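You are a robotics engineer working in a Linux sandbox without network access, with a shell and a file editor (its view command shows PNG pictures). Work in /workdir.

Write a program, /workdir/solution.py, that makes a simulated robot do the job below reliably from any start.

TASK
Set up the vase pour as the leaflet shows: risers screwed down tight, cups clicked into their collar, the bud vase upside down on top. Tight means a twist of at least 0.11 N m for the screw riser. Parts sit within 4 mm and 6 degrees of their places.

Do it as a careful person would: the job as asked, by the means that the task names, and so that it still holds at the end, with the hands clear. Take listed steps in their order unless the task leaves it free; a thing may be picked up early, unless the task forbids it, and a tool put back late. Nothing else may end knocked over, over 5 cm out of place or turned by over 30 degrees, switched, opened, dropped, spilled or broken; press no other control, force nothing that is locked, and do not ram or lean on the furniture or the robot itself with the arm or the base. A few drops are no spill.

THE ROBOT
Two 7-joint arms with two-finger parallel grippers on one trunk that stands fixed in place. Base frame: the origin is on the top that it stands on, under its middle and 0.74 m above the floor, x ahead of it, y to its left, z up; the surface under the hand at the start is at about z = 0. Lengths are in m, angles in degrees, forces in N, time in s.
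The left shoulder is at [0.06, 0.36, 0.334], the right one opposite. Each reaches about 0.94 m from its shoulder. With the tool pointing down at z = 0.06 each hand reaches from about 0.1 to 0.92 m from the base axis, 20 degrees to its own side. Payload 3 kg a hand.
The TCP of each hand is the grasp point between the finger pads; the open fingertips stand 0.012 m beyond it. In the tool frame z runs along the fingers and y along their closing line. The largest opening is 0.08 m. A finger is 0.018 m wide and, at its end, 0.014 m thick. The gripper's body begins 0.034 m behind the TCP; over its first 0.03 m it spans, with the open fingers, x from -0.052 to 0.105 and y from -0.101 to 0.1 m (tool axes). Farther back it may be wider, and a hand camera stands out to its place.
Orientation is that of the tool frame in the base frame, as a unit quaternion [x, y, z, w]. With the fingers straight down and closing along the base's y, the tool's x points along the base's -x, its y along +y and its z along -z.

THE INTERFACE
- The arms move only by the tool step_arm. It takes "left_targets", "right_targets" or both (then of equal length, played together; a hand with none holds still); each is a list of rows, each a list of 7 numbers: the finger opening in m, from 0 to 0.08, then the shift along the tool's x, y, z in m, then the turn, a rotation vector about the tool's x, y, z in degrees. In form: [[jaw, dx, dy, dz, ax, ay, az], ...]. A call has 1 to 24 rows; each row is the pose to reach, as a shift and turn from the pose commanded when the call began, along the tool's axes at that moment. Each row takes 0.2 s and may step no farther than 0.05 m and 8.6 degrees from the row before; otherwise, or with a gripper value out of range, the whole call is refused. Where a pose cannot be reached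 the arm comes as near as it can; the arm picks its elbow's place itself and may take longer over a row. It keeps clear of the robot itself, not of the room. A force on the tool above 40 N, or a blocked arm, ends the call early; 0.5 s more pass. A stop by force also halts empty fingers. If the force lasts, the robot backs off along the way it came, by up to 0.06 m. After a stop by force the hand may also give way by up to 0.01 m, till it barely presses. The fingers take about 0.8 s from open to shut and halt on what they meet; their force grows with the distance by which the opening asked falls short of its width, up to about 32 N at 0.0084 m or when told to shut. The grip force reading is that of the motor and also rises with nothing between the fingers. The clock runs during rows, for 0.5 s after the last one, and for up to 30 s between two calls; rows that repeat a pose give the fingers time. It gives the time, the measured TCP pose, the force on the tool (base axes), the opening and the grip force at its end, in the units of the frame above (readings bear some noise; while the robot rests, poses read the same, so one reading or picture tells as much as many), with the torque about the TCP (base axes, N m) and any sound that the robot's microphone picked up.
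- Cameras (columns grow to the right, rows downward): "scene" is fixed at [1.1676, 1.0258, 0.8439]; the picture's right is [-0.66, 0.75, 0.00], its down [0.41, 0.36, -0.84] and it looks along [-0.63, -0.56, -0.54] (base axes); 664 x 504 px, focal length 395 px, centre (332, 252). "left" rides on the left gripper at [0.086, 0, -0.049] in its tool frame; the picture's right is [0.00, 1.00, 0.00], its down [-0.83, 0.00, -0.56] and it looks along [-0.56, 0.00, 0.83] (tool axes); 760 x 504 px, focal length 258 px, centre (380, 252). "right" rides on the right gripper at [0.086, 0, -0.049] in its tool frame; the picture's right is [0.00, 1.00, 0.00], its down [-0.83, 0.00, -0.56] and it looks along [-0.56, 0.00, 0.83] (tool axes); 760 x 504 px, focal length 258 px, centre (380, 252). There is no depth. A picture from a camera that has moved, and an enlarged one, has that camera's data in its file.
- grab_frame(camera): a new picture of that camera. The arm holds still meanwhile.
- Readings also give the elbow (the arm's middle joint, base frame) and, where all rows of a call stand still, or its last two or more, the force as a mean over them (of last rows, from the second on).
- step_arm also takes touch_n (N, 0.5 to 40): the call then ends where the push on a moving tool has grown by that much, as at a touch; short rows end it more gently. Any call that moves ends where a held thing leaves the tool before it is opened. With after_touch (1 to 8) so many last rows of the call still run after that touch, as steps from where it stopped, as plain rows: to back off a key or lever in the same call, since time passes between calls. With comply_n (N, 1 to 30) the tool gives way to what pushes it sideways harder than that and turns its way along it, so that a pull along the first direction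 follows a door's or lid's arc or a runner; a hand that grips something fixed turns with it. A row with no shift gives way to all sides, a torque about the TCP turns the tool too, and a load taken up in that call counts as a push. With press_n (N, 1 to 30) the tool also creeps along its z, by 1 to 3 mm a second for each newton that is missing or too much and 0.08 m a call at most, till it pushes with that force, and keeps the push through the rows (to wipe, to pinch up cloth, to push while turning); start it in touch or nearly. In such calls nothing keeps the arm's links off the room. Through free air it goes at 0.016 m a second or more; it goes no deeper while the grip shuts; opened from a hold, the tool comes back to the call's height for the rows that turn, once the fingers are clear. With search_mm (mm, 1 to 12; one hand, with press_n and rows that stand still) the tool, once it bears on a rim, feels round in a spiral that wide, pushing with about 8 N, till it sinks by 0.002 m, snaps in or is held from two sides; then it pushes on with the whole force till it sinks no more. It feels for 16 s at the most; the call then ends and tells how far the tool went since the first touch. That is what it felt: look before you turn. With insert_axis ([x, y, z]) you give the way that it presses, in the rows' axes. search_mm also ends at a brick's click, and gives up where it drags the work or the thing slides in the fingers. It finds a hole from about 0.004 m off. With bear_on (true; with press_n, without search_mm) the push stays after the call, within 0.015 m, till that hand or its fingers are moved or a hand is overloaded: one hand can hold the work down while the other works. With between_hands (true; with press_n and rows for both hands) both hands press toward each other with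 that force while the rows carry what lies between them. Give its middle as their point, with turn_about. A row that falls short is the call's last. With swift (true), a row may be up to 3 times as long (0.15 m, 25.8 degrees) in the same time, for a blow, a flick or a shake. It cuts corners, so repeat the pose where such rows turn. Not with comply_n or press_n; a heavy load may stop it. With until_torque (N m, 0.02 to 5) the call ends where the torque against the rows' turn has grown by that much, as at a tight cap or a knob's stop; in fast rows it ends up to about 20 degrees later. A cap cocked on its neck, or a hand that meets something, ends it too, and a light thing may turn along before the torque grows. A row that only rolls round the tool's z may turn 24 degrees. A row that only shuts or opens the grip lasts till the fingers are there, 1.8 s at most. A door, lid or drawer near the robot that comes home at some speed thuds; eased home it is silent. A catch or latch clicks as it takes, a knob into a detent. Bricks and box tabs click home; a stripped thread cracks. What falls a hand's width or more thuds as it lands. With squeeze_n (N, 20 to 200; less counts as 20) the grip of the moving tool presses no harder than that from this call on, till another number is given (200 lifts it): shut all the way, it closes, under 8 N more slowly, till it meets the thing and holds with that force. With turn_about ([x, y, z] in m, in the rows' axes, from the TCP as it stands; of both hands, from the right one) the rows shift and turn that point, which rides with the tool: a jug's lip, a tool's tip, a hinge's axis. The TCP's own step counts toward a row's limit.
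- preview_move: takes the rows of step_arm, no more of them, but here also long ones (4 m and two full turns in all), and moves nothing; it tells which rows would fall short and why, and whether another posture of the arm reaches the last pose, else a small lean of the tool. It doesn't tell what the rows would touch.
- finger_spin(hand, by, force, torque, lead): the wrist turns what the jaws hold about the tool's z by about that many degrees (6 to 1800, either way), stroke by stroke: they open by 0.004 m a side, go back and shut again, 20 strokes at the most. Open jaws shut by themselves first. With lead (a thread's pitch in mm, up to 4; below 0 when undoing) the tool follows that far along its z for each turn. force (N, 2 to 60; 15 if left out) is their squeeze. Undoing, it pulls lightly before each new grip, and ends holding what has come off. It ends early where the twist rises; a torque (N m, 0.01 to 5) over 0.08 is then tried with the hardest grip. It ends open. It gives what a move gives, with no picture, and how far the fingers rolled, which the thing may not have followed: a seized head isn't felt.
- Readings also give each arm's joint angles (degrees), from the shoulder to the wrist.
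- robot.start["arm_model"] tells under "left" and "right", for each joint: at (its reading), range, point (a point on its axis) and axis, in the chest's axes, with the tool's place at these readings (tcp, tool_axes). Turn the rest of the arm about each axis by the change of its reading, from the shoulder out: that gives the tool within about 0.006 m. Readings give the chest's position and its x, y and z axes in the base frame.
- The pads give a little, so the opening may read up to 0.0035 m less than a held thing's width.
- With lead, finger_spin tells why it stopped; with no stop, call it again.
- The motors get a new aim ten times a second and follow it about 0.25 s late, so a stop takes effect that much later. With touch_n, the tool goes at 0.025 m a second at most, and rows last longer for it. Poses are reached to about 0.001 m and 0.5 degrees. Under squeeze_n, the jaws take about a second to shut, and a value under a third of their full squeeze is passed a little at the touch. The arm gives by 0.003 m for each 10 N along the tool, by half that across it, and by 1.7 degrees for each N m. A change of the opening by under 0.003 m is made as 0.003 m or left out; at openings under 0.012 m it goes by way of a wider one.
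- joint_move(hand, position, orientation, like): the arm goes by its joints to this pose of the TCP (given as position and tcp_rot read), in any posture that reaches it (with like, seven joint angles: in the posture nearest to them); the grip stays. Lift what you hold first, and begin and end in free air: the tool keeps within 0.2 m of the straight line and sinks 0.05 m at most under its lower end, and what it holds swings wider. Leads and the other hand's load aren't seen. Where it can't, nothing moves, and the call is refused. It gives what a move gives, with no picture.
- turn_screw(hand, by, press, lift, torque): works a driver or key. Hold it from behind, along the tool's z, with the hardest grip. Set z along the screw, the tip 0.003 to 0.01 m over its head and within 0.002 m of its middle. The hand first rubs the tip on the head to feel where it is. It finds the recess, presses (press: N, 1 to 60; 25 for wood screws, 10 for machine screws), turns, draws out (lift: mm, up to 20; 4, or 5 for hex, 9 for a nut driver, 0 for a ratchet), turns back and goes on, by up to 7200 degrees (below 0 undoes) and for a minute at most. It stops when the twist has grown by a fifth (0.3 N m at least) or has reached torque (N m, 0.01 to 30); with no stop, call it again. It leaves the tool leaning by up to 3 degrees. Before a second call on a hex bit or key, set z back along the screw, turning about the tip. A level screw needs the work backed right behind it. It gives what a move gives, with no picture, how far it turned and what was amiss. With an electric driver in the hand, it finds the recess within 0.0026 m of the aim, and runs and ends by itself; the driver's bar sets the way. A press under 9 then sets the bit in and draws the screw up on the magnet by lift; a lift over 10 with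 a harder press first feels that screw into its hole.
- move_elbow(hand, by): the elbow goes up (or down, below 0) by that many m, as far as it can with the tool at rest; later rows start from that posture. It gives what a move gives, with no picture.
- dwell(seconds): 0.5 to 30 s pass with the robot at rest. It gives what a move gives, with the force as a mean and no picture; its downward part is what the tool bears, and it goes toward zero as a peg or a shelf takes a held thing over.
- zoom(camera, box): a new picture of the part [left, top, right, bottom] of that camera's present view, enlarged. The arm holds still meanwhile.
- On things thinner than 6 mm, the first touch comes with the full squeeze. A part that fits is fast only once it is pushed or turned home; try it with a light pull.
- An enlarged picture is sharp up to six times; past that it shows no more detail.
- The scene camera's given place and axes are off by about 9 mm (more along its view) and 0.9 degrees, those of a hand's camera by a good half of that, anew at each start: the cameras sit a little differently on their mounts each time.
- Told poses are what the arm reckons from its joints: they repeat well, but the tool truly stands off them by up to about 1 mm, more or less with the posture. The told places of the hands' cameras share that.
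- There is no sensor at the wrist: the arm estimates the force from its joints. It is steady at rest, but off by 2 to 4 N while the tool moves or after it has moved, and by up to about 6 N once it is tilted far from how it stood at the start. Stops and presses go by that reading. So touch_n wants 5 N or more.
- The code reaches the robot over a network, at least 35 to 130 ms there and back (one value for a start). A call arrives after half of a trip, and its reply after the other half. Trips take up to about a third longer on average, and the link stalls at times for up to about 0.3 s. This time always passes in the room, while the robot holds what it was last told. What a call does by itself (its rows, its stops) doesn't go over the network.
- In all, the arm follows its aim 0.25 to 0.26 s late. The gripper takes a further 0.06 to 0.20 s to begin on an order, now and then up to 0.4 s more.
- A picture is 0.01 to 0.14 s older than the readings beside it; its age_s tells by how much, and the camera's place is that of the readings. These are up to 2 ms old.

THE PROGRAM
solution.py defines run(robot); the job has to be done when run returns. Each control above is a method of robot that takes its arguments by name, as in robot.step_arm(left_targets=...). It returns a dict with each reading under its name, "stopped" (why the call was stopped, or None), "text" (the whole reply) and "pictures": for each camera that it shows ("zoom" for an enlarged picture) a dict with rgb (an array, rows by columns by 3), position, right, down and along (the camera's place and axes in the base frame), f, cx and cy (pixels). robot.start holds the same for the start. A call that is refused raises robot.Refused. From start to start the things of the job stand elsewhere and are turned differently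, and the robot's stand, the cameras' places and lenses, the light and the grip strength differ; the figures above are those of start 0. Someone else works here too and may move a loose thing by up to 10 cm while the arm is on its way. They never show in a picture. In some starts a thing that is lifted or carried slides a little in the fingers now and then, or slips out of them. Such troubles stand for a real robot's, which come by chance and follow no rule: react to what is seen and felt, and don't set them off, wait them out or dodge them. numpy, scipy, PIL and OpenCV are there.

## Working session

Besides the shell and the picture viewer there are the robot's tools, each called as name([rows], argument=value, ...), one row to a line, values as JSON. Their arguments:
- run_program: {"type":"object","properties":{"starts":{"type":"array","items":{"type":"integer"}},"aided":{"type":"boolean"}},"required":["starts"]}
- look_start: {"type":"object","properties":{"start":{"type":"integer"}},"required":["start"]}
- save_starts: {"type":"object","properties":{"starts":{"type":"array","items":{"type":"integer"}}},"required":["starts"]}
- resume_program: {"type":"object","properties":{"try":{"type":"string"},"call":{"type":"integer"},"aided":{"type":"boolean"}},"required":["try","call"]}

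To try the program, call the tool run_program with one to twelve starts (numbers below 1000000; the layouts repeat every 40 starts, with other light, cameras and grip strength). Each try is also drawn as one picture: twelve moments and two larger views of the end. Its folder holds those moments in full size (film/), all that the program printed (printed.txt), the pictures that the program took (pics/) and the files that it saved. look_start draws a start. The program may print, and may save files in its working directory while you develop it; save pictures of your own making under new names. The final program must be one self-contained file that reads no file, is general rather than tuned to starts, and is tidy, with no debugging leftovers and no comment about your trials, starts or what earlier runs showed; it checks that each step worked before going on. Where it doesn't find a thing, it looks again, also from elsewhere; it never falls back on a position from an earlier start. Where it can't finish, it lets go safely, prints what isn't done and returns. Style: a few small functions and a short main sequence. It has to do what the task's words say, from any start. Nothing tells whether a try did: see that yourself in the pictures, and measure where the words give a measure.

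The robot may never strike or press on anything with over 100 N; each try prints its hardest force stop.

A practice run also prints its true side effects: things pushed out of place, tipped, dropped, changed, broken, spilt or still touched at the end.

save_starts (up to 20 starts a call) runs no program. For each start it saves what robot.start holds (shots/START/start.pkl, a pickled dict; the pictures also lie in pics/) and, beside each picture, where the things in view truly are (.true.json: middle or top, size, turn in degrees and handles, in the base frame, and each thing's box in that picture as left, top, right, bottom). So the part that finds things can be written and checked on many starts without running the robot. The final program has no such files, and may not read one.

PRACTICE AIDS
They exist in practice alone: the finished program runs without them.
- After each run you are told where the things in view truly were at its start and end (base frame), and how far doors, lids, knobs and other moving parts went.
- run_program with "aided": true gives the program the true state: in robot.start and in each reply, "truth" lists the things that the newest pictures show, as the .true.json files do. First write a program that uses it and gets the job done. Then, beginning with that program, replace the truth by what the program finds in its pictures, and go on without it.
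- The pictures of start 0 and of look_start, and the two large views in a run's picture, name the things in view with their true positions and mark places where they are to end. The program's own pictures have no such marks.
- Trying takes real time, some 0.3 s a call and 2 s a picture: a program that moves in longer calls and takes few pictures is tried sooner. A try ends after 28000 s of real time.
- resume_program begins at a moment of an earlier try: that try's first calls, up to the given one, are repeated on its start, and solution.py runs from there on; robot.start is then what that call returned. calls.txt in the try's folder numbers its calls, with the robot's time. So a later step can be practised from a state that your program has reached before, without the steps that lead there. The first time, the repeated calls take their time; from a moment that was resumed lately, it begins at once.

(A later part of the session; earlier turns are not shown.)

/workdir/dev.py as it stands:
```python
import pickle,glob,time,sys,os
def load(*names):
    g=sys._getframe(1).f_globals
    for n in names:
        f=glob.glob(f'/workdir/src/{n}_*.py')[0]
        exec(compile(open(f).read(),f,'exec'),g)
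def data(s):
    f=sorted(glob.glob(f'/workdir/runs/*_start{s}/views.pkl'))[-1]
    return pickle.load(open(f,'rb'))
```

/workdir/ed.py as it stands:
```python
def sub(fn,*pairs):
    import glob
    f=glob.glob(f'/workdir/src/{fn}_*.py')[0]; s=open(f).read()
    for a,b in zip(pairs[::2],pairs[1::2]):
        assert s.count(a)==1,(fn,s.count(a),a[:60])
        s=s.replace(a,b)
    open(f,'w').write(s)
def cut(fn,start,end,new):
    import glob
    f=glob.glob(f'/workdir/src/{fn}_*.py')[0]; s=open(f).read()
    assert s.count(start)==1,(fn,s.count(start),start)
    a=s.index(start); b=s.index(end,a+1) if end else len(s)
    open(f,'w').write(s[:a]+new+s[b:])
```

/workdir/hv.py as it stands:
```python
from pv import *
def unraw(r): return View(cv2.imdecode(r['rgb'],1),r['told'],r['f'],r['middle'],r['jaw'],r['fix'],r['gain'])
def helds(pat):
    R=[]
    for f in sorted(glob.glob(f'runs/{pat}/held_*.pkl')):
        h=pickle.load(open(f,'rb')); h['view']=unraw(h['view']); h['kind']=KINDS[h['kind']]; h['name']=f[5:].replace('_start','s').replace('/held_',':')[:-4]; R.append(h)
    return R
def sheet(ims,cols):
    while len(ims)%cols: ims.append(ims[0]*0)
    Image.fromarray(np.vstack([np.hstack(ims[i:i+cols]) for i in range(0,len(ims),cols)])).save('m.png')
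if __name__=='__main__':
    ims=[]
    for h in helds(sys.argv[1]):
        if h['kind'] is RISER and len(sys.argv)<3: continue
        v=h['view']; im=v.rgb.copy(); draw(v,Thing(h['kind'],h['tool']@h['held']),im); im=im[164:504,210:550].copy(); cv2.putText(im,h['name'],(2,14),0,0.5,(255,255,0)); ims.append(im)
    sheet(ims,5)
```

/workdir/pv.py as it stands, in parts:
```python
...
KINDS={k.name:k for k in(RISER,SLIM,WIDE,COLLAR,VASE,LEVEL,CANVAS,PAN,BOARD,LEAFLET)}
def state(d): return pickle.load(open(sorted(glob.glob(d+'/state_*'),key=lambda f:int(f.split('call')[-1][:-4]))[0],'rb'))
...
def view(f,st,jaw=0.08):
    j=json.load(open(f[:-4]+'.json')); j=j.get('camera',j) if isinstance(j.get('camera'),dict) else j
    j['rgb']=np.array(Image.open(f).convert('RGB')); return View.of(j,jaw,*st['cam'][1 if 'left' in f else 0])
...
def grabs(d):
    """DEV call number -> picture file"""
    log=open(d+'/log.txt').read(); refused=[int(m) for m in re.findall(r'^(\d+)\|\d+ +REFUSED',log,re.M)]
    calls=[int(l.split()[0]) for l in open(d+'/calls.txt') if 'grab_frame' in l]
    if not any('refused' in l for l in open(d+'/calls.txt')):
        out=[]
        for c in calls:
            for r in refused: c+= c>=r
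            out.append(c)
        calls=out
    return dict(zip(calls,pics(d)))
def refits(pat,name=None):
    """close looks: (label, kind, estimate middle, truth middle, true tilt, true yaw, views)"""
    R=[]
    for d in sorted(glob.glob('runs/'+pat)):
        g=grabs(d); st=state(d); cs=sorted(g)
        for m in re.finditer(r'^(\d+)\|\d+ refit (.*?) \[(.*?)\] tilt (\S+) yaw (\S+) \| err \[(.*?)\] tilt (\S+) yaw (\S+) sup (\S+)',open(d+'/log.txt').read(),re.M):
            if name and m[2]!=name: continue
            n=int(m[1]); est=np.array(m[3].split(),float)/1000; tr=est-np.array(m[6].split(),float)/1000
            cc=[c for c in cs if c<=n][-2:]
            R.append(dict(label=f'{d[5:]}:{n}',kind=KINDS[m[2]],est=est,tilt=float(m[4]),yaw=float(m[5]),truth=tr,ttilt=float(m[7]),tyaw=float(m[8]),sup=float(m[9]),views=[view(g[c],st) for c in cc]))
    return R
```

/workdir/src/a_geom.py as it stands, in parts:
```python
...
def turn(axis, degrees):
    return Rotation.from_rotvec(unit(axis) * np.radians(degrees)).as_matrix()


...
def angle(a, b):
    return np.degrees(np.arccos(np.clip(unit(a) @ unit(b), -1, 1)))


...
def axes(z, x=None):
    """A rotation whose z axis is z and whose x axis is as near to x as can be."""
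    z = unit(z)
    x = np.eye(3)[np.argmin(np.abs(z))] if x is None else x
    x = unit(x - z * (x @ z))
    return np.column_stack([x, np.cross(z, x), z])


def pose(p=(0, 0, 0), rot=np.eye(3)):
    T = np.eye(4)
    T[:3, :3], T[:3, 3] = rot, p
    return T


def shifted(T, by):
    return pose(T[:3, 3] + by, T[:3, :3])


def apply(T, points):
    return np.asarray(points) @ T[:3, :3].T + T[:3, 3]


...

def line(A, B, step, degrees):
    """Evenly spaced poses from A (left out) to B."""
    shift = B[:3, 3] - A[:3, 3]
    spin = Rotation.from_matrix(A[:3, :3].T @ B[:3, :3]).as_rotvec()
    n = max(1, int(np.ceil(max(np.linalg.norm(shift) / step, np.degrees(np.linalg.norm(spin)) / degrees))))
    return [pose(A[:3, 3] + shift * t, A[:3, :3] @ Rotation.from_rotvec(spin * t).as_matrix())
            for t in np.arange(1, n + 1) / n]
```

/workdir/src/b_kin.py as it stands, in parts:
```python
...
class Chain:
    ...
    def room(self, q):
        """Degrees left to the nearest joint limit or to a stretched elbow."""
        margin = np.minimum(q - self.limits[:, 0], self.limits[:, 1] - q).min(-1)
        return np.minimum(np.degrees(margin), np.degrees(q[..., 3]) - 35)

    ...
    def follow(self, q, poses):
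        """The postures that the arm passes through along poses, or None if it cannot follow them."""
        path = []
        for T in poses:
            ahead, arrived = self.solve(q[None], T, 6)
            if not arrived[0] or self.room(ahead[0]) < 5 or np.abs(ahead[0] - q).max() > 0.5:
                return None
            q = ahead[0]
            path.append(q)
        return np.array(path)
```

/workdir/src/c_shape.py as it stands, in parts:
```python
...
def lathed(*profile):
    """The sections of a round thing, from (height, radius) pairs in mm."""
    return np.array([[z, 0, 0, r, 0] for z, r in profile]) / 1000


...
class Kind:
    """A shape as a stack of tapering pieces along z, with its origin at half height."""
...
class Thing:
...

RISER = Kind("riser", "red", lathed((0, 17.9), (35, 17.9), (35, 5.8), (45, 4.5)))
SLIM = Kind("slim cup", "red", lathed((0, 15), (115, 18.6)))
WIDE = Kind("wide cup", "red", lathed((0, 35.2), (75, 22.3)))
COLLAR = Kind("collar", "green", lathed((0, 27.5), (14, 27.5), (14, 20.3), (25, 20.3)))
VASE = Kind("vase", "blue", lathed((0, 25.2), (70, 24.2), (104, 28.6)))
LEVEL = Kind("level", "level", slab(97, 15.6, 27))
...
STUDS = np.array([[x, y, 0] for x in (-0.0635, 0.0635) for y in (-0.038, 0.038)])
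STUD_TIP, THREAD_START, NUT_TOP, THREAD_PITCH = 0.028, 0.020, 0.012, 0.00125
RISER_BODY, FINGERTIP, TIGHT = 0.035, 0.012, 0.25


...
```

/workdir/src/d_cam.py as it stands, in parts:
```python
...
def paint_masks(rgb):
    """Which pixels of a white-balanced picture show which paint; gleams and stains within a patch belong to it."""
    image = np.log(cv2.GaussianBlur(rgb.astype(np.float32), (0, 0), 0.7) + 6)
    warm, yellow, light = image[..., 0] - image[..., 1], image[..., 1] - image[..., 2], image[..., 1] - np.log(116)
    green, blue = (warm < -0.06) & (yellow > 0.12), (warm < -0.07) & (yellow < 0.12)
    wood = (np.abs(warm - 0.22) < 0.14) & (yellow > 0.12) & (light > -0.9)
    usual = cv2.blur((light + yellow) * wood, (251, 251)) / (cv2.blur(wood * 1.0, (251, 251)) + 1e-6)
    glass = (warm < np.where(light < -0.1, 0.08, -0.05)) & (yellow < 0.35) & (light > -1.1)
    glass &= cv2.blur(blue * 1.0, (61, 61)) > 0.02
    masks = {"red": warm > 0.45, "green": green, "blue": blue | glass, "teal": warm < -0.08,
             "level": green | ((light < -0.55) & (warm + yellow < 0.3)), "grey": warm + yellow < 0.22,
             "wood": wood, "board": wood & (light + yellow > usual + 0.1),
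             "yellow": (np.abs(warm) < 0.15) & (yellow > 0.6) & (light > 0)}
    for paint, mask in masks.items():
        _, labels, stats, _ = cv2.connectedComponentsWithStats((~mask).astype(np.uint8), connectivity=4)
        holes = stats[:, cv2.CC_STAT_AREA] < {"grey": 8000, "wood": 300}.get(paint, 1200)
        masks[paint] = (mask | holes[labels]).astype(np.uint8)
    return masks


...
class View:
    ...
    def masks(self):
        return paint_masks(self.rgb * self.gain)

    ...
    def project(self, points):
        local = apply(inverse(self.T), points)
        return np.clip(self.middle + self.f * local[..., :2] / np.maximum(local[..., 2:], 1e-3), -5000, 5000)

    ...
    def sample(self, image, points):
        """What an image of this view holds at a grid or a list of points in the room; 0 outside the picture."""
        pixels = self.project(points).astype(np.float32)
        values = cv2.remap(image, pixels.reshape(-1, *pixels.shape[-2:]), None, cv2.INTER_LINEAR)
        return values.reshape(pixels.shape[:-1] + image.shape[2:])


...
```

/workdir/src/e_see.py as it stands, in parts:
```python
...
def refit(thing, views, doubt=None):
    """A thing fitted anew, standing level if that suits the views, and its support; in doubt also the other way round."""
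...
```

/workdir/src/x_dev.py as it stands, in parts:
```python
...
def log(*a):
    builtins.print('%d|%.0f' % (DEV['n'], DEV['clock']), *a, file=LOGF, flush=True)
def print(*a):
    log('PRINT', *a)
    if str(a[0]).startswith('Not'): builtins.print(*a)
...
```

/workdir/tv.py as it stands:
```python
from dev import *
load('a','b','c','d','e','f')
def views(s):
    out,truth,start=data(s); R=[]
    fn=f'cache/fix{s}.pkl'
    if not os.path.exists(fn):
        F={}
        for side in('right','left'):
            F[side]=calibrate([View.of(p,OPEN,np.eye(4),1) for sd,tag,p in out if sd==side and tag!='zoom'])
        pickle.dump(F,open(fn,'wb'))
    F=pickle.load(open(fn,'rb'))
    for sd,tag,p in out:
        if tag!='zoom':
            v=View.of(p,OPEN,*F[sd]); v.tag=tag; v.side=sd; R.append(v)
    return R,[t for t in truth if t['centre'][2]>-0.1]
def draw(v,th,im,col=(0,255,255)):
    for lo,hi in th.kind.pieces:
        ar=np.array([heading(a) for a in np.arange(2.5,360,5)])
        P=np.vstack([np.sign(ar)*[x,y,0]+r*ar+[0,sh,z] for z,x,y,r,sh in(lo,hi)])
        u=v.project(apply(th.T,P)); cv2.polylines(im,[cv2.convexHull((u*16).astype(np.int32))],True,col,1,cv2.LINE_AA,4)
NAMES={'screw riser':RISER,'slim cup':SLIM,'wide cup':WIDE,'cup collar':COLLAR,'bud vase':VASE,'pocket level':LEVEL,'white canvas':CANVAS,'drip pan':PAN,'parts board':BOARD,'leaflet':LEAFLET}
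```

View /workdir/m.png

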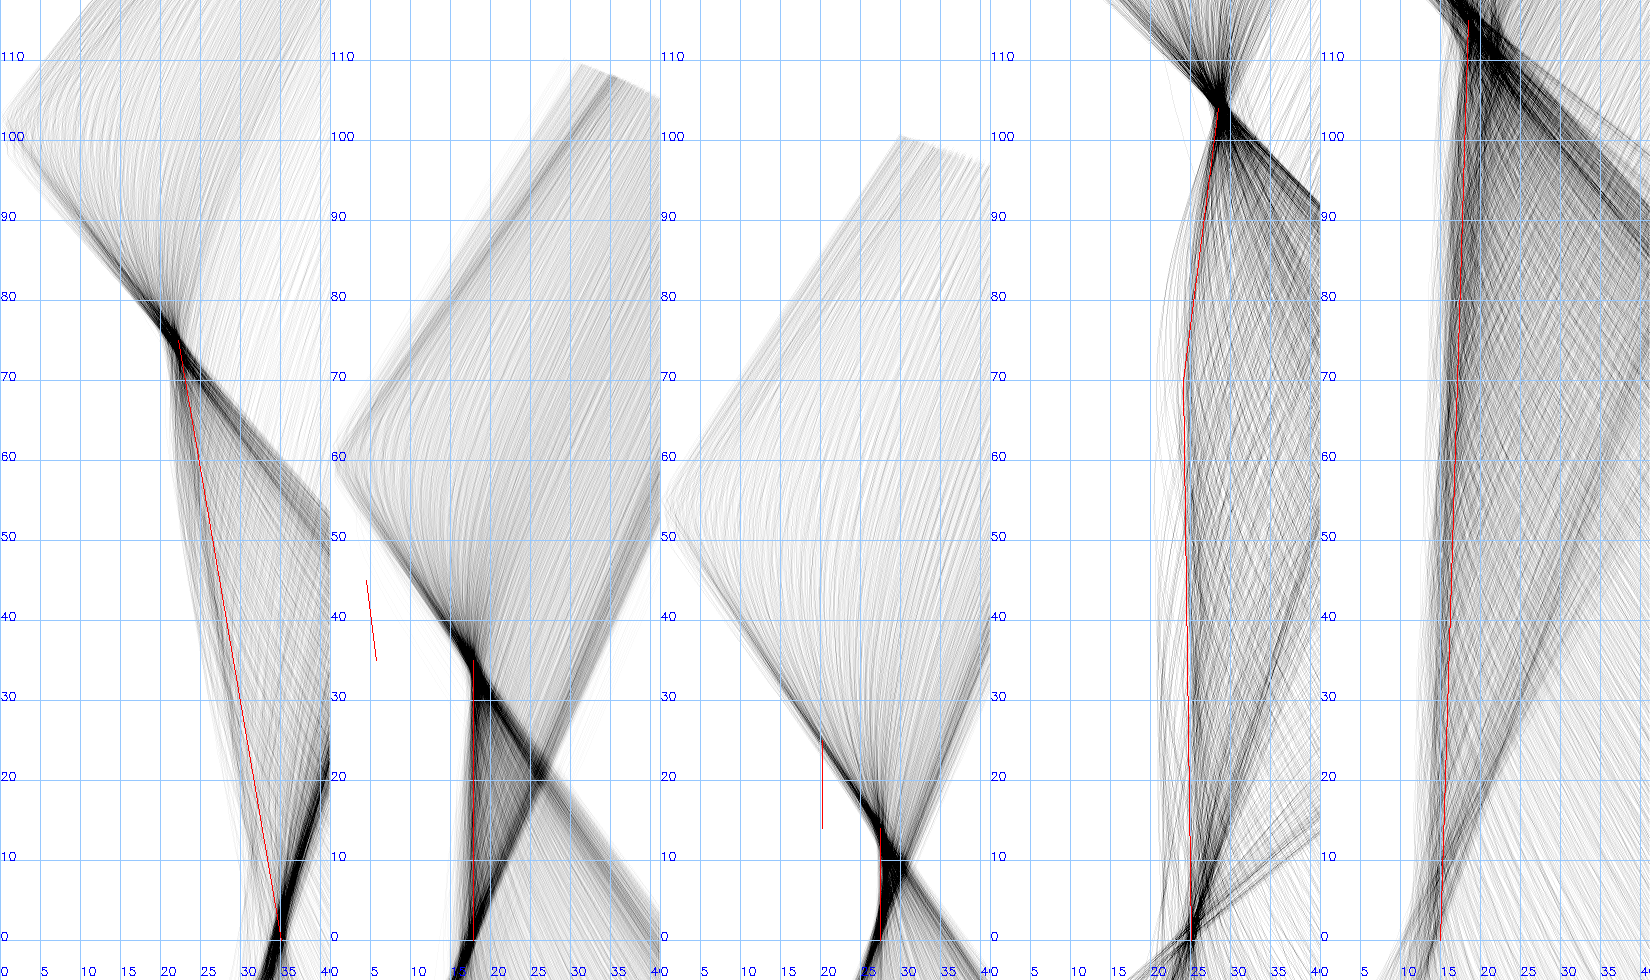

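```bash
cd /workdir && python3 - <<'E'
from ed import *
sub('c','lathed((0, 35.2), (75, 22.3))','lathed((0, 35), (2, 35), (2, 33.2), (66, 21.8), (75, 21.6))')
E
cat > t15.py <<'E'
from pv import *
ims=[]
for r in refits('017*','canvas'):
    if r['est'][2]<0.05: continue
    for v in r['views']:
        im=v.rgb.copy()
        for ct in cv2.findContours(v.masks['grey']&v.clear,cv2.RETR_LIST,cv2.CHAIN_APPROX_NONE)[0]: cv2.polylines(im,[ct],True,(0,255,0),1)
        ims.append(im)
for r in refits('017*','wide cup'):
    th,s=refit(Thing(WIDE,pose(r['est'])),r['views']); print(r['label'],np.round((th.middle-r['truth'])*1000,1),round(s,2),'was',np.round((r['est']-r['truth'])*1000,1),r['sup'])
Image.fromarray(np.vstack([np.hstack(ims[:2]),np.hstack(ims[2:4])])).save('m.png')
E
python3 t15.py
```

```text
017_start1:313 [ 0.4 -0.4  0.8] 0.81 was [ 0.7 -0.5 -0.2] 0.72
017_start1:331 [ 1.1 -0.4  1.4] 0.59 was [ 1.2 -0.4  0.6] 0.52
017_start1:340 [ 1.   0.4 -0. ] 0.62 was [ 1.3  0.7 -1.2] 0.51
017_start14:362 [-1.8 -0.7  0.3] 0.71 was [-1.6 -0.8 -0.8] 0.65
017_start14:380 [-1.5 -1.6  0.5] 0.56 was [-1.4 -1.8 -0.5] 0.47
017_start14:396 [-1.8 -1.4  0.5] 0.56 was [-1.8 -1.5 -0.5] 0.48
017_start14:406 [-0.2 -0.9 -0.2] 0.6 was [ 0.1 -0.6 -1.3] 0.49
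```

View /workdir/m.png

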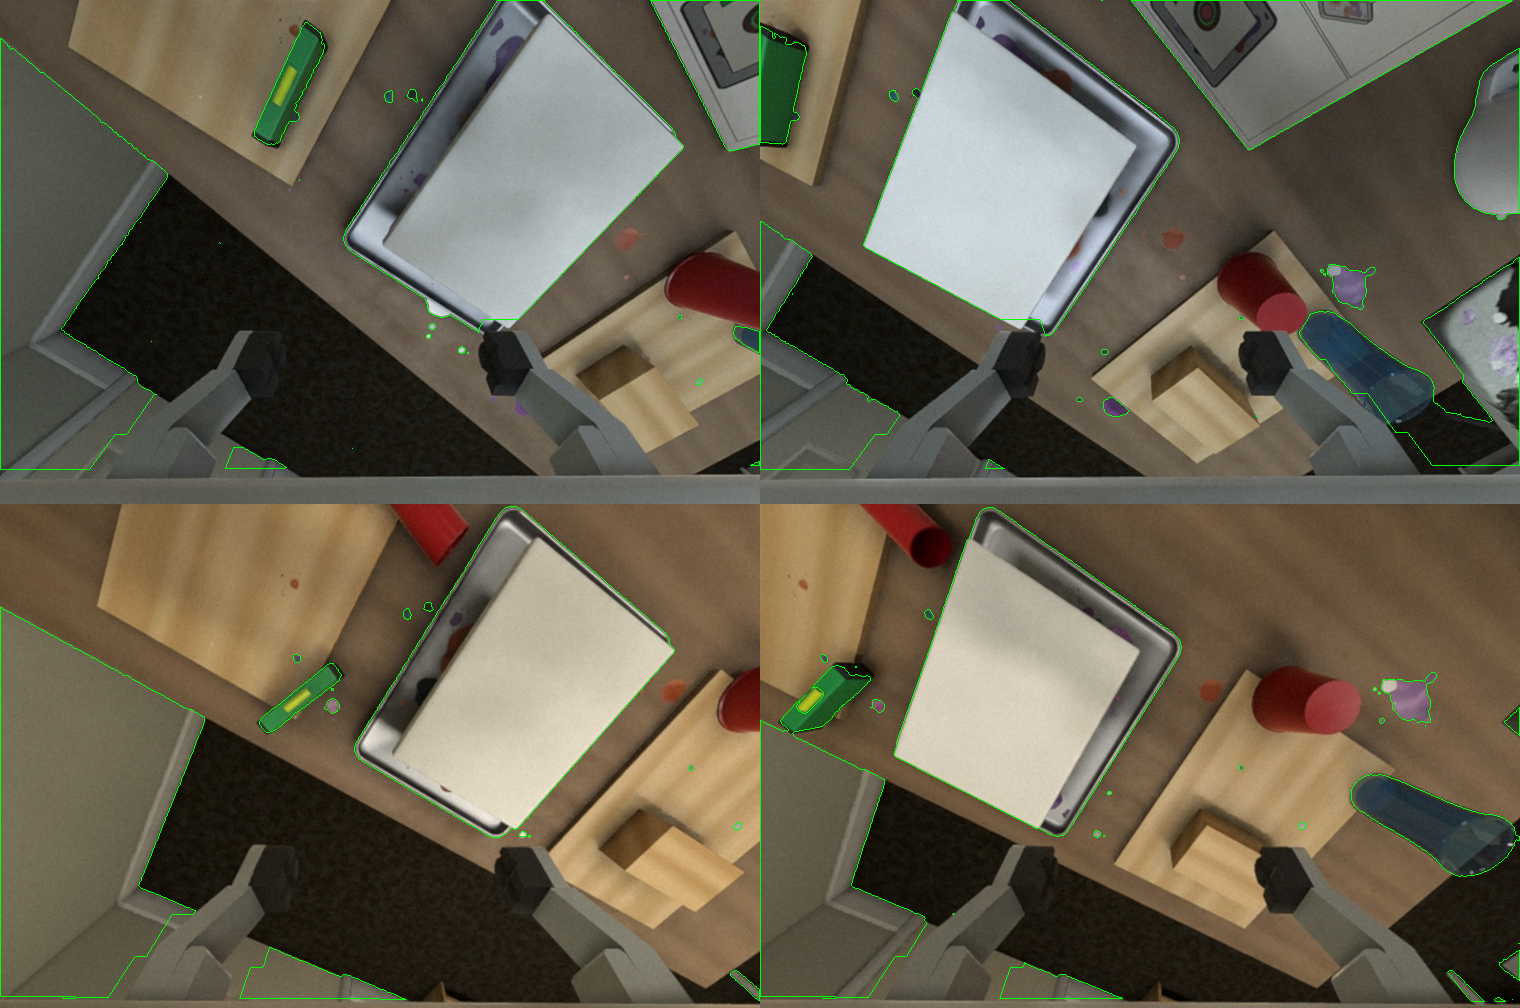

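```bash
cd /workdir && cat > t16.py <<'E'
from hv import *
ims=[]
for h in helds('017*'):
    if h['kind'] is not RISER: continue
    v=h['view']; im=np.clip(v.rgb*v.gain*1.3,0,255).astype(np.uint8); im=cv2.resize(im[290:480,285:475],None,fx=1.4,fy=1.4,interpolation=cv2.INTER_CUBIC); cv2.putText(im,h['name'],(2,14),0,0.5,(255,255,0)); ims.append(im)
sheet(ims,6)
E
python3 t16.py
```

```text
(no output)
```

View /workdir/m.png

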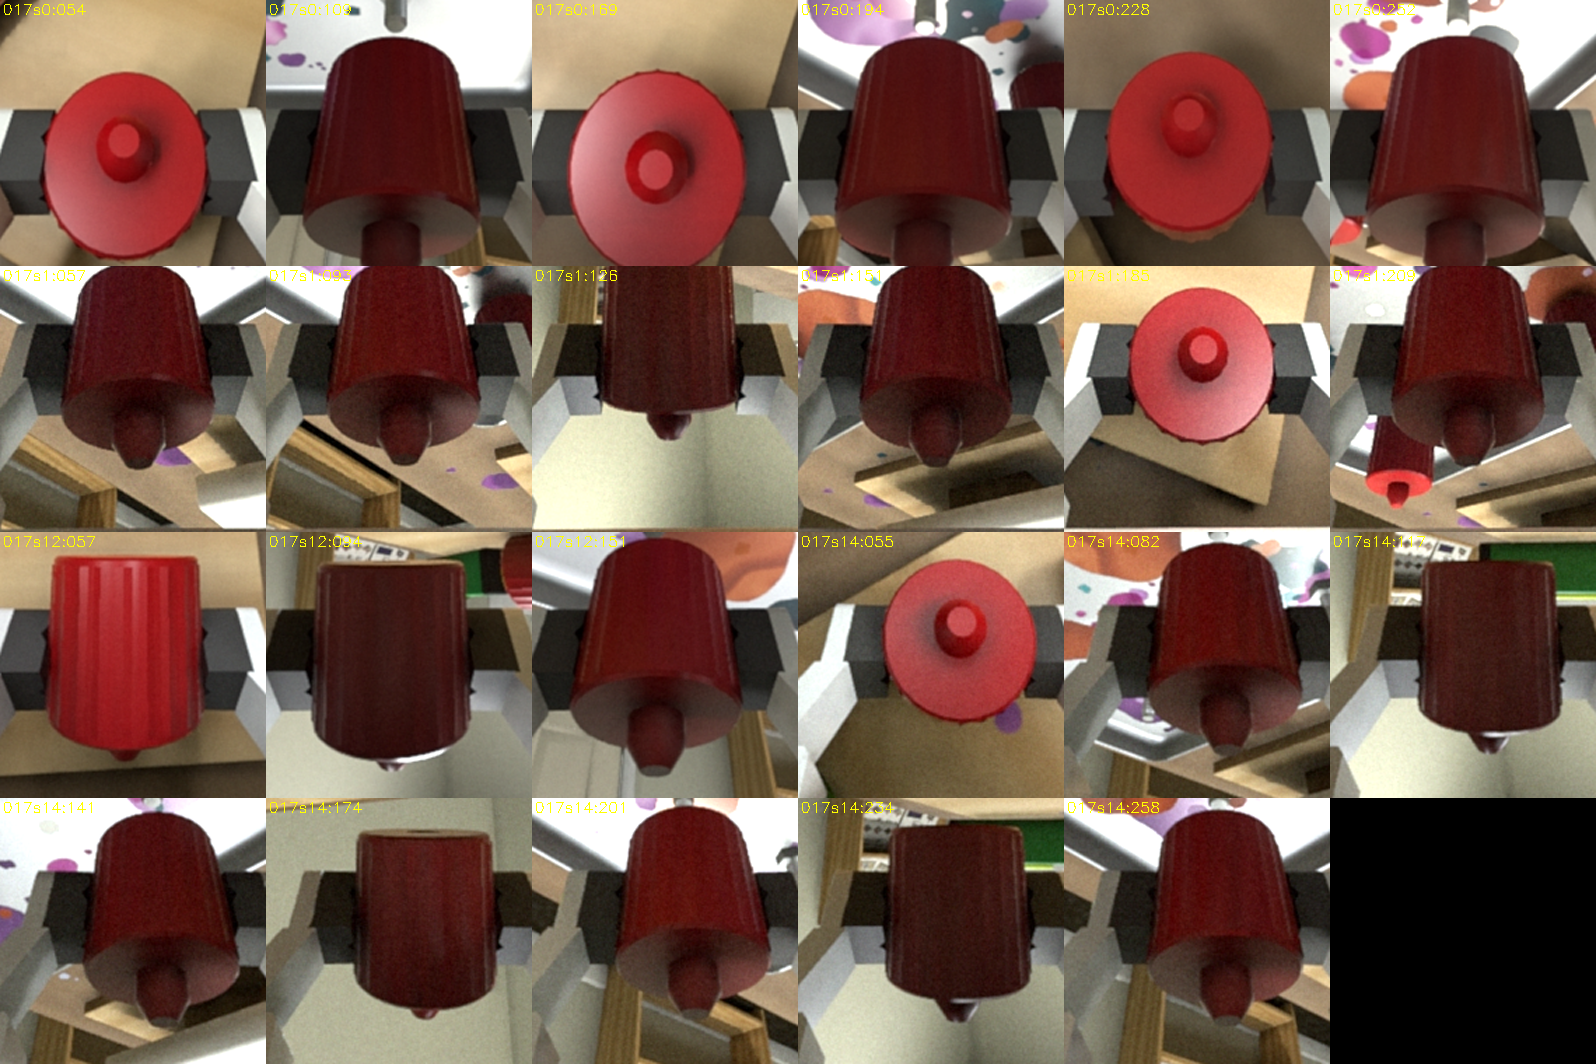

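```bash
cd /workdir && cat > t17.py <<'E'
from pv import *
from hv import sheet
ims=[]
for d in sorted(glob.glob('runs/017*')):
    g=grabs(d); st=state(d); cs=sorted(g); last={}
    for l in open(d+'/log.txt'):
        m=re.match(r'^(\d+)\|\d+ refit (.*?) \[(.*?)\] tilt (\S+) yaw (\S+)',l)
        if m: last[m[2]]=Thing(KINDS[m[2]],pose(np.array(m[3].split(),float)/1000,axes(turn(Z,float(m[5]))@turn(Y,float(m[4]))@Z) if KINDS[m[2]].round else turn(Z,float(m[5]))))
        m=re.match(r'^(\d+)\|\d+ plan \w+ (.*?) tool',l)
        if m:
            c=[c for c in cs if c>int(m[1])][0]; th=last[m[2]]; v=view(g[c],st,min(0.08,2*th.kind.half[1]+0.015))
            core=apply(th.T,0.7*th.kind.skin); bare=v.clear&(v.masks['wood']|v.masks['grey'])&1-v.masks[th.kind.paint]
            s=v.sample(bare,core).mean()
            im=np.clip(v.rgb*v.gain,0,255).astype(np.uint8)
            for ct in cv2.findContours(v.masks[th.kind.paint],cv2.RETR_LIST,cv2.CHAIN_APPROX_NONE)[0]: cv2.polylines(im,[ct],True,(0,255,0),1)
            u=v.project(th.middle).astype(int); im=im[max(u[1]-90,0):,max(u[0]-90,0):][:180,:180].copy(); cv2.putText(im,'%s:%d %.2f'%(d[14:],c,s),(2,14),0,0.5,(255,255,0)); ims.append(cv2.resize(im,(180,180)))
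sheet(ims,9)
E
python3 t17.py
```

```text
(no output)
```

View /workdir/m.png

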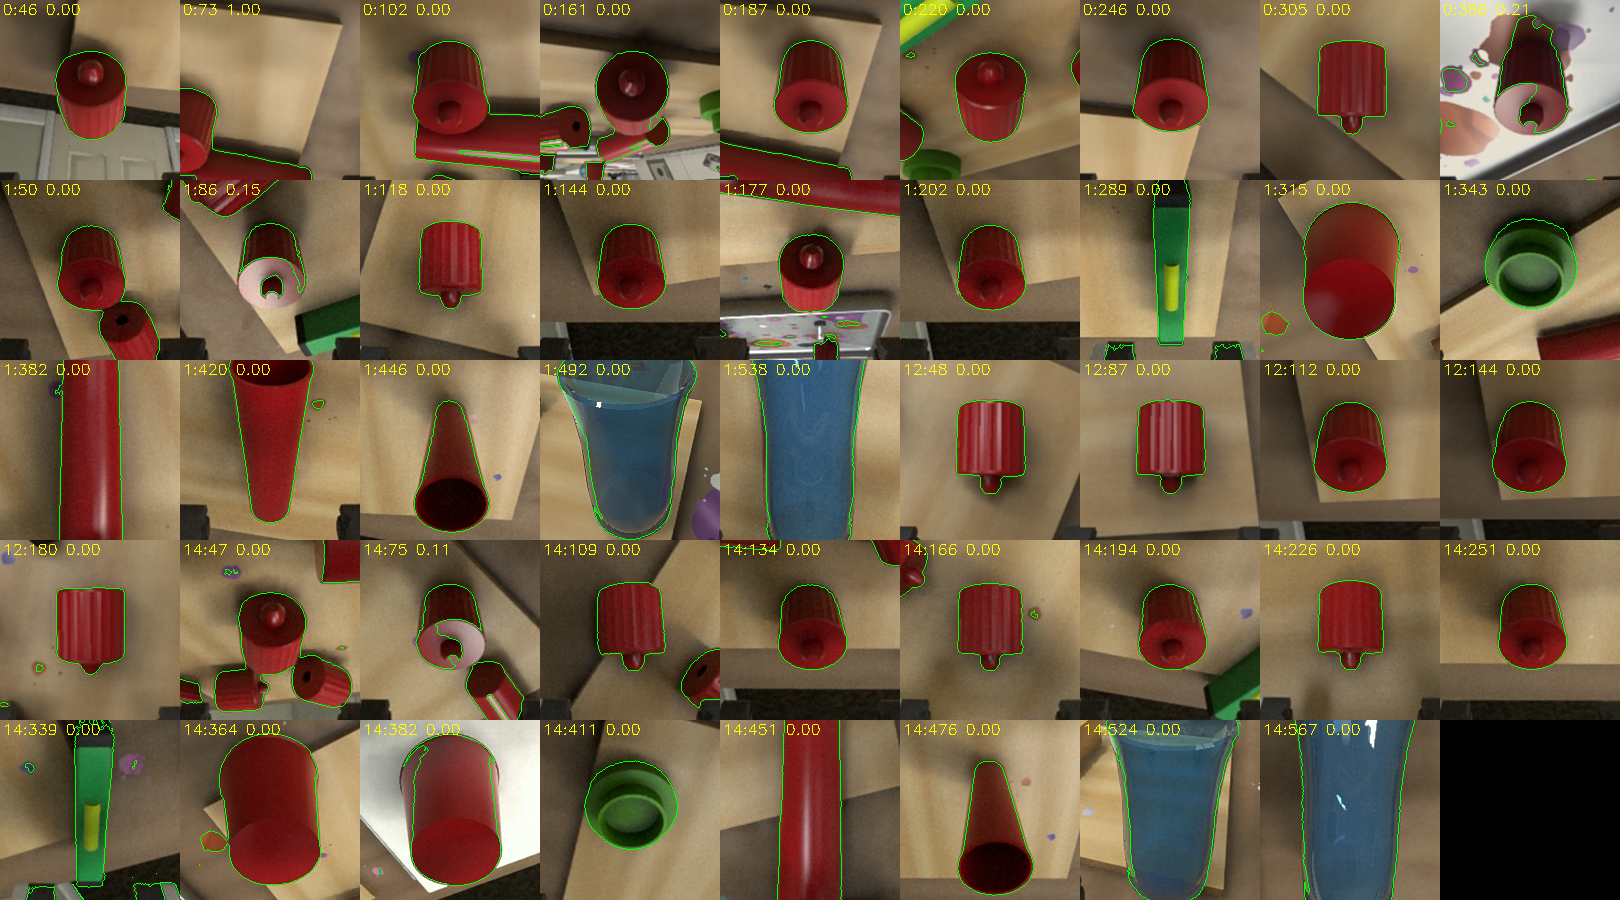

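```bash
cd /workdir && awk -F'|' '$1+0>=326 && $1+0<=390 || /^     /' runs/017_start0/log.txt | grep -v joint_move | tail -52 | cut -c1-200
```

```text
     level [600.1 -212.5 24.0] tilt 3.6 yaw 7.0 | err [0.1 -0.5 1.0] tilt 0 yaw -173.0
     pan [524.7 9.5 10.0] tilt 0.0 yaw -154.8 | err [-0.3 0.5 0.0] tilt 0 yaw -155.0 
     canvas [583.4 304.1 45.2] tilt 0.5 yaw 88.1 | err [0.4 1.1 0.2] tilt 0 yaw 88.0 
     wide cup [394.1 334.1 45.2] tilt 0.5 yaw -81.8 | err [-0.9 1.1 -1.8] tilt 0 yaw -55.0 
     vase [376.9 510.1 26.3] tilt 86.5 yaw 100.8 | err [-0.1 1.1 -0.7] tilt 88 yaw -168.0 
     slim cup [511.6 -240.1 26.2] tilt 89.1 yaw 85.8 | err [0.6 0.9 0.2] tilt 89 yaw 176.0 
     riser [591.7 -273.9 26.6] tilt 87.2 yaw 59.5 | err [0.7 0.1 0.6] tilt 90 yaw 149.0 
     riser [571.1 -393.2 26.9] tilt 89.9 yaw -67.1 | err [0.1 -1.2 0.9] tilt 90 yaw 23.0 
     riser [662.6 -276.5 27.1] tilt 86.6 yaw 43.7 | err [0.6 0.5 1.1] tilt 90 yaw 133.0 
     riser [566.0 70.2 35.8] tilt 14.4 yaw -78.3 | err [-0.0 -0.8 0.8] tilt 0 yaw 59.0 
     collar [471.7 -364.1 22.1] tilt 7.5 yaw -144.1 | err [-0.3 -0.1 0.1] tilt 0 yaw 97.0 
     level [600.2 -212.7 24.4] tilt 4.1 yaw -173.0 | err [0.2 -0.7 1.4] tilt 0 yaw -173.0
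     pan [521.9 5.9 10.0] tilt 0.0 yaw -156.7 | err [-0.1 0.9 0.0] tilt 0 yaw -156.0 
     canvas [583.3 304.4 45.2] tilt 0.5 yaw 88.1 | err [0.3 1.4 0.2] tilt 0 yaw 88.0 
     wide cup [394.0 334.3 45.3] tilt 0.6 yaw -72.4 | err [-1.0 1.3 -1.7] tilt 0 yaw -55.0 
     vase [377.0 510.3 26.4] tilt 86.5 yaw 101.0 | err [0.0 1.3 -0.6] tilt 88 yaw -168.0 
     slim cup [511.5 -240.1 25.8] tilt 88.8 yaw 85.7 | err [0.5 0.9 -0.2] tilt 89 yaw 176.0 
     riser [662.6 -276.4 26.9] tilt 87.3 yaw 43.6 | err [0.6 0.6 0.9] tilt 90 yaw 133.0 
     riser [447.9 15.7 34.3] tilt 8.7 yaw -46.5 | err [-0.1 0.7 -0.7] tilt 0 yaw 12.0 
     collar [471.9 -364.0 21.8] tilt 5.0 yaw -148.9 | err [-0.1 0.0 -0.2] tilt 0 yaw 97.0 
     level [600.4 -212.6 24.0] tilt 3.6 yaw 7.0 | err [0.4 -0.6 1.0] tilt 0 yaw -173.0
326|1010 pan pan [521.5 6.0 10.0] tilt 0.0 yaw -156.7 | err [-0.5 0.0 0.0] tilt 0 yaw -157.0
326|1010 survey 
     pan [521.5 6.0 10.0] tilt 0.0 yaw -156.7 | err [-0.5 0.0 0.0] tilt 0 yaw -157.0 
     canvas [583.3 304.3 45.4] tilt 0.6 yaw 88.2 | err [0.3 1.3 0.4] tilt 0 yaw 88.0 
     wide cup [394.0 334.0 45.6] tilt 0.7 yaw -75.5 | err [-1.0 1.0 -1.4] tilt 0 yaw -55.0 
     vase [376.9 510.0 26.4] tilt 85.6 yaw 100.7 | err [-0.1 1.0 -0.6] tilt 88 yaw -168.0 
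     slim cup [511.3 -240.1 26.3] tilt 88.6 yaw 85.7 | err [0.3 0.9 0.3] tilt 89 yaw 176.0 
     riser [400.8 301.9 30.9] tilt 69.2 yaw -130.0 | err [-164.2 235.9 -4.1] tilt 0 yaw 58.0 
     collar [471.7 -363.6 22.3] tilt 3.9 yaw -159.7 | err [-0.3 0.4 0.3] tilt 0 yaw 97.0 
     level [600.2 -212.6 24.0] tilt 3.2 yaw 7.0 | err [0.2 -0.6 1.0] tilt 0 yaw -173.0
330|1018 refit riser [390.7 303.1 40.1] tilt 92.3 yaw -154.1 | err [-57.3 288.1 5.1] tilt 0 yaw 12.0 sup 0.26 moved [-10.1 1.1 9.2]
330|1018 PRINT Trying again: the riser is not where it was
347|1039 pan pan [521.7 6.2 10.0] tilt 0.0 yaw -156.8 | err [-0.3 0.2 0.0] tilt 0 yaw -157.0
364|1066 pan pan [521.5 6.3 10.0] tilt 0.0 yaw -156.7 | err [-0.5 0.3 0.0] tilt 0 yaw -157.0
374|1086 pan pan [521.4 6.3 10.0] tilt 0.0 yaw -156.8 | err [-0.6 0.3 0.0] tilt 0 yaw -157.0
374|1086 survey 
     pan [521.4 6.3 10.0] tilt 0.0 yaw -156.8 | err [-0.6 0.3 0.0] tilt 0 yaw -157.0 
     canvas [583.4 304.2 45.5] tilt 0.7 yaw 88.2 | err [0.4 1.2 0.5] tilt 0 yaw 88.0 
     wide cup [394.2 334.1 45.7] tilt 0.7 yaw -80.7 | err [-0.8 1.1 -1.3] tilt 0 yaw -55.0 
     vase [377.1 510.1 26.3] tilt 85.5 yaw 100.8 | err [0.1 1.1 -0.7] tilt 88 yaw -168.0 
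     slim cup [511.6 -239.9 25.8] tilt 88.7 yaw 85.6 | err [0.6 1.1 -0.2] tilt 89 yaw 176.0 
     collar [472.0 -363.6 21.9] tilt 3.4 yaw -148.1 | err [0.0 0.4 -0.1] tilt 0 yaw 97.0 
     level [600.6 -212.4 24.3] tilt 3.9 yaw 6.9 | err [0.6 -0.4 1.3] tilt 0 yaw -173.0 
     riser [449.1 25.2 51.0] tilt 7.2 yaw 53.9 | err [1.1 10.2 16.0] tilt 0 yaw 12.0
379|1097 refit riser [448.0 16.0 34.0] tilt 0.0 yaw 0.0 | err [0.0 1.0 -1.0] tilt 0 yaw 12.0 sup 0.67 moved [-1.1 -9.2 -17.0]
383|1101 pan pan [522.1 6.5 10.0] tilt 0.0 yaw -156.7 | err [0.1 0.5 0.0] tilt 0 yaw -157.0
383|1101 plan right riser tool tilt 0 cam z -0.00 pitch 0 at [448.0 16.0 36.5]
384|1103    step_arm  r [450.0 158.3 235.6] w50.9 F[1.0, -0.3, -0.6] Tz-0.02 
386|1106 PRINT Trying again: the riser has moved
386|1106 PRINT Not done (the riser has moved): riser, canvas, level, wide cup, collar, slim cup, vase
387|1108 END cpu 84
```

```bash
cd /workdir && cat > t18.py <<'E'
from pv import *
from hv import sheet
ims=[]
for d,c in [('017_start1',86),('017_start14',75),('017_start0',386),('017_start14',382),('017_start14',380),('017_start1',331),('017_start12',105),('017_start12',109)]:
    d='runs/'+d; g=grabs(d); v=view(g[min(g,key=lambda k:abs(k-c))],state(d))
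    image=np.log(cv2.GaussianBlur((v.rgb*v.gain).astype(np.float32),(0,0),0.7)+6)
    warm,yellow,light=image[...,0]-image[...,1],image[...,1]-image[...,2],image[...,1]-np.log(116)
    im=np.clip(v.rgb*v.gain,0,255).astype(np.uint8)
    pink=(warm-1.5*np.abs(yellow)>0.14)&(warm<=0.45)
    im[pink]=(0,255,255)
    ims.append(im[:420,120:640])
sheet(ims,3)
E
python3 t18.py
```

```text
(no output)
```

View /workdir/m.png

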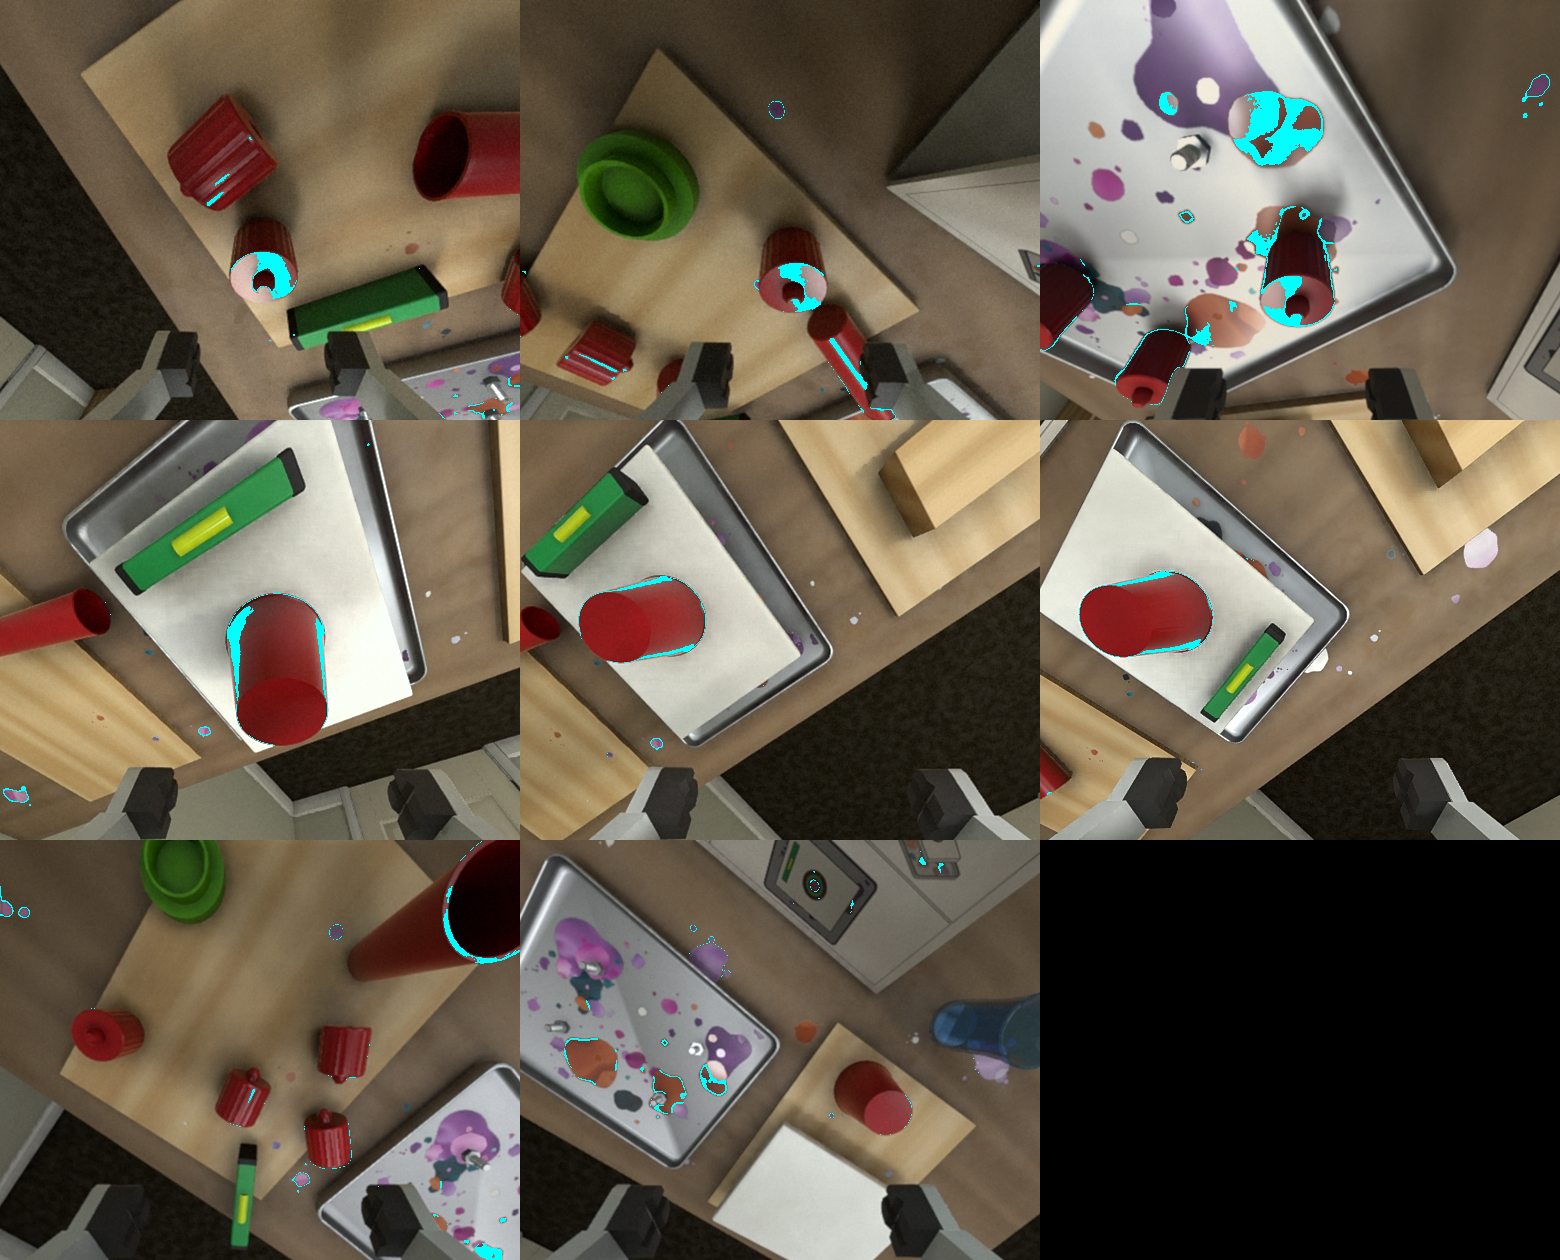

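```bash
cd /workdir && cp -r src /tmp/src_v17 && python3 - <<'E'
import json,glob,collections
S=collections.defaultdict(set)
for f in glob.glob('shots/*/pics/000_scene.true.json'):
    for t in json.load(open(f)):
        if 'size' in t: S[t['name']].add(tuple(t['size'])+((t['foot_top_z'][0],) if t['name'] in('drip pan','white canvas','leaflet') else ()))
for k,v in S.items(): print(k,v)
E
python3 - <<'E'
from ed import *
cut('a','def line(A, B','',
'''def raised(T, level):
    return shifted(T, Z * max(level - T[2, 3], 0))


def line(A, B, step, degrees):
    """Evenly spaced poses from A (left out) to B."""
    shift = B[:3, 3] - A[:3, 3]
    spin = Rotation.from_matrix(A[:3, :3].T @ B[:3, :3]).as_rotvec()
    n = max(1, int(np.ceil(max(np.linalg.norm(shift) / step, np.degrees(np.linalg.norm(spin)) / degrees))))
    return [pose(A[:3, 3] + shift * t, A[:3, :3] @ Rotation.from_rotvec(spin * t).as_matrix())
            for t in np.arange(1, n + 1) / n]


def arch(A, B, level, step, degrees):
    """Poses from A (left out) up to level, across and down to B."""
    stops = [A, raised(A, level), raised(B, level), B]
    return np.array([T for a, b in zip(stops, stops[1:]) if np.any(a != b) for T in line(a, b, step, degrees)] or [B])
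''')
sub('b','''        path = []
        for T in poses:''','''        path, least = [], min(5, self.room(q) - 1)
        for T in poses:''','self.room(ahead[0]) < 5','self.room(ahead[0]) < least',
'''        return np.array(path)


''','''        return np.array(path)
''')
sub('c','lathed((0, 25.2), (70, 24.2), (104, 28.6))','lathed((0, 28.8), (34, 24.2), (104, 25.2))',
'''STUD_TIP, THREAD_START, NUT_TOP, THREAD_PITCH = 0.028, 0.020, 0.012, 0.00125
RISER_BODY, FINGERTIP, TIGHT = 0.035, 0.012, 0.25
''','''STUD_TIP, FINGERTIP = 0.028, 0.012
''','RISER = Kind(','# Each part is described the way up in which it is built in.\nRISER = Kind(')
sub('d','''    masks = {"red": warm > 0.45, "green"''','''    pink = warm - 1.5 * np.abs(yellow) > 0.14
    masks = {"red": (warm > 0.45) | pink, "green"''')
E
cat > t19.py <<'E'
from pv import *
import collections
E=collections.defaultdict(list)
for r in refits('017*'):
    if np.linalg.norm(r['est']-r['truth'])>0.02: continue
    k=r['kind']; ax=turn(Z,r['yaw'])@turn(Y,r['tilt'])@Z
    T=pose(r['est'],axes(-ax if k is VASE else ax) if k.round else turn(Z,r['yaw']))
    th,s=refit(Thing(k,T),r['views'])
    tilt=angle(th.axis,-Z if k is VASE else Z)
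    print('%-16s %-9s'%(r['label'],k.name),np.round((th.middle-r['truth'])*1000,1),'%.2f'%s,'tilt %.1f/%.0f'%(tilt,r['ttilt']),'  was',np.round((r['est']-r['truth'])*1000,1),r['sup'],r['tilt'])
E
python3 t19.py
```

```text
Traceback (most recent call last):
  File "/workdir/t19.py", line 1, in <module>
    from pv import *
  File "/workdir/pv.py", line 3, in <module>
    load('a','b','c','d','e','f','g','h','i','j','k')
    ~~~~^^^^^^^^^^^^^^^^^^^^^^^^^^^^^^^^^^^^^^^^^^^^^
  File "/workdir/dev.py", line 6, in load
    exec(compile(open(f).read(),f,'exec'),g)
    ~~~~^^^^^^^^^^^^^^^^^^^^^^^^^^^^^^^^^^^^
  File "/workdir/src/k_job.py", line 6, in <module>
    SEAT_DEPTH = {RISER: STUD_TIP - THREAD_START, COLLAR: 0.011, SLIM: 0.011, VASE: 0.098}
                                    ^^^^^^^^^^^^
NameError: name 'THREAD_START' is not defined
```

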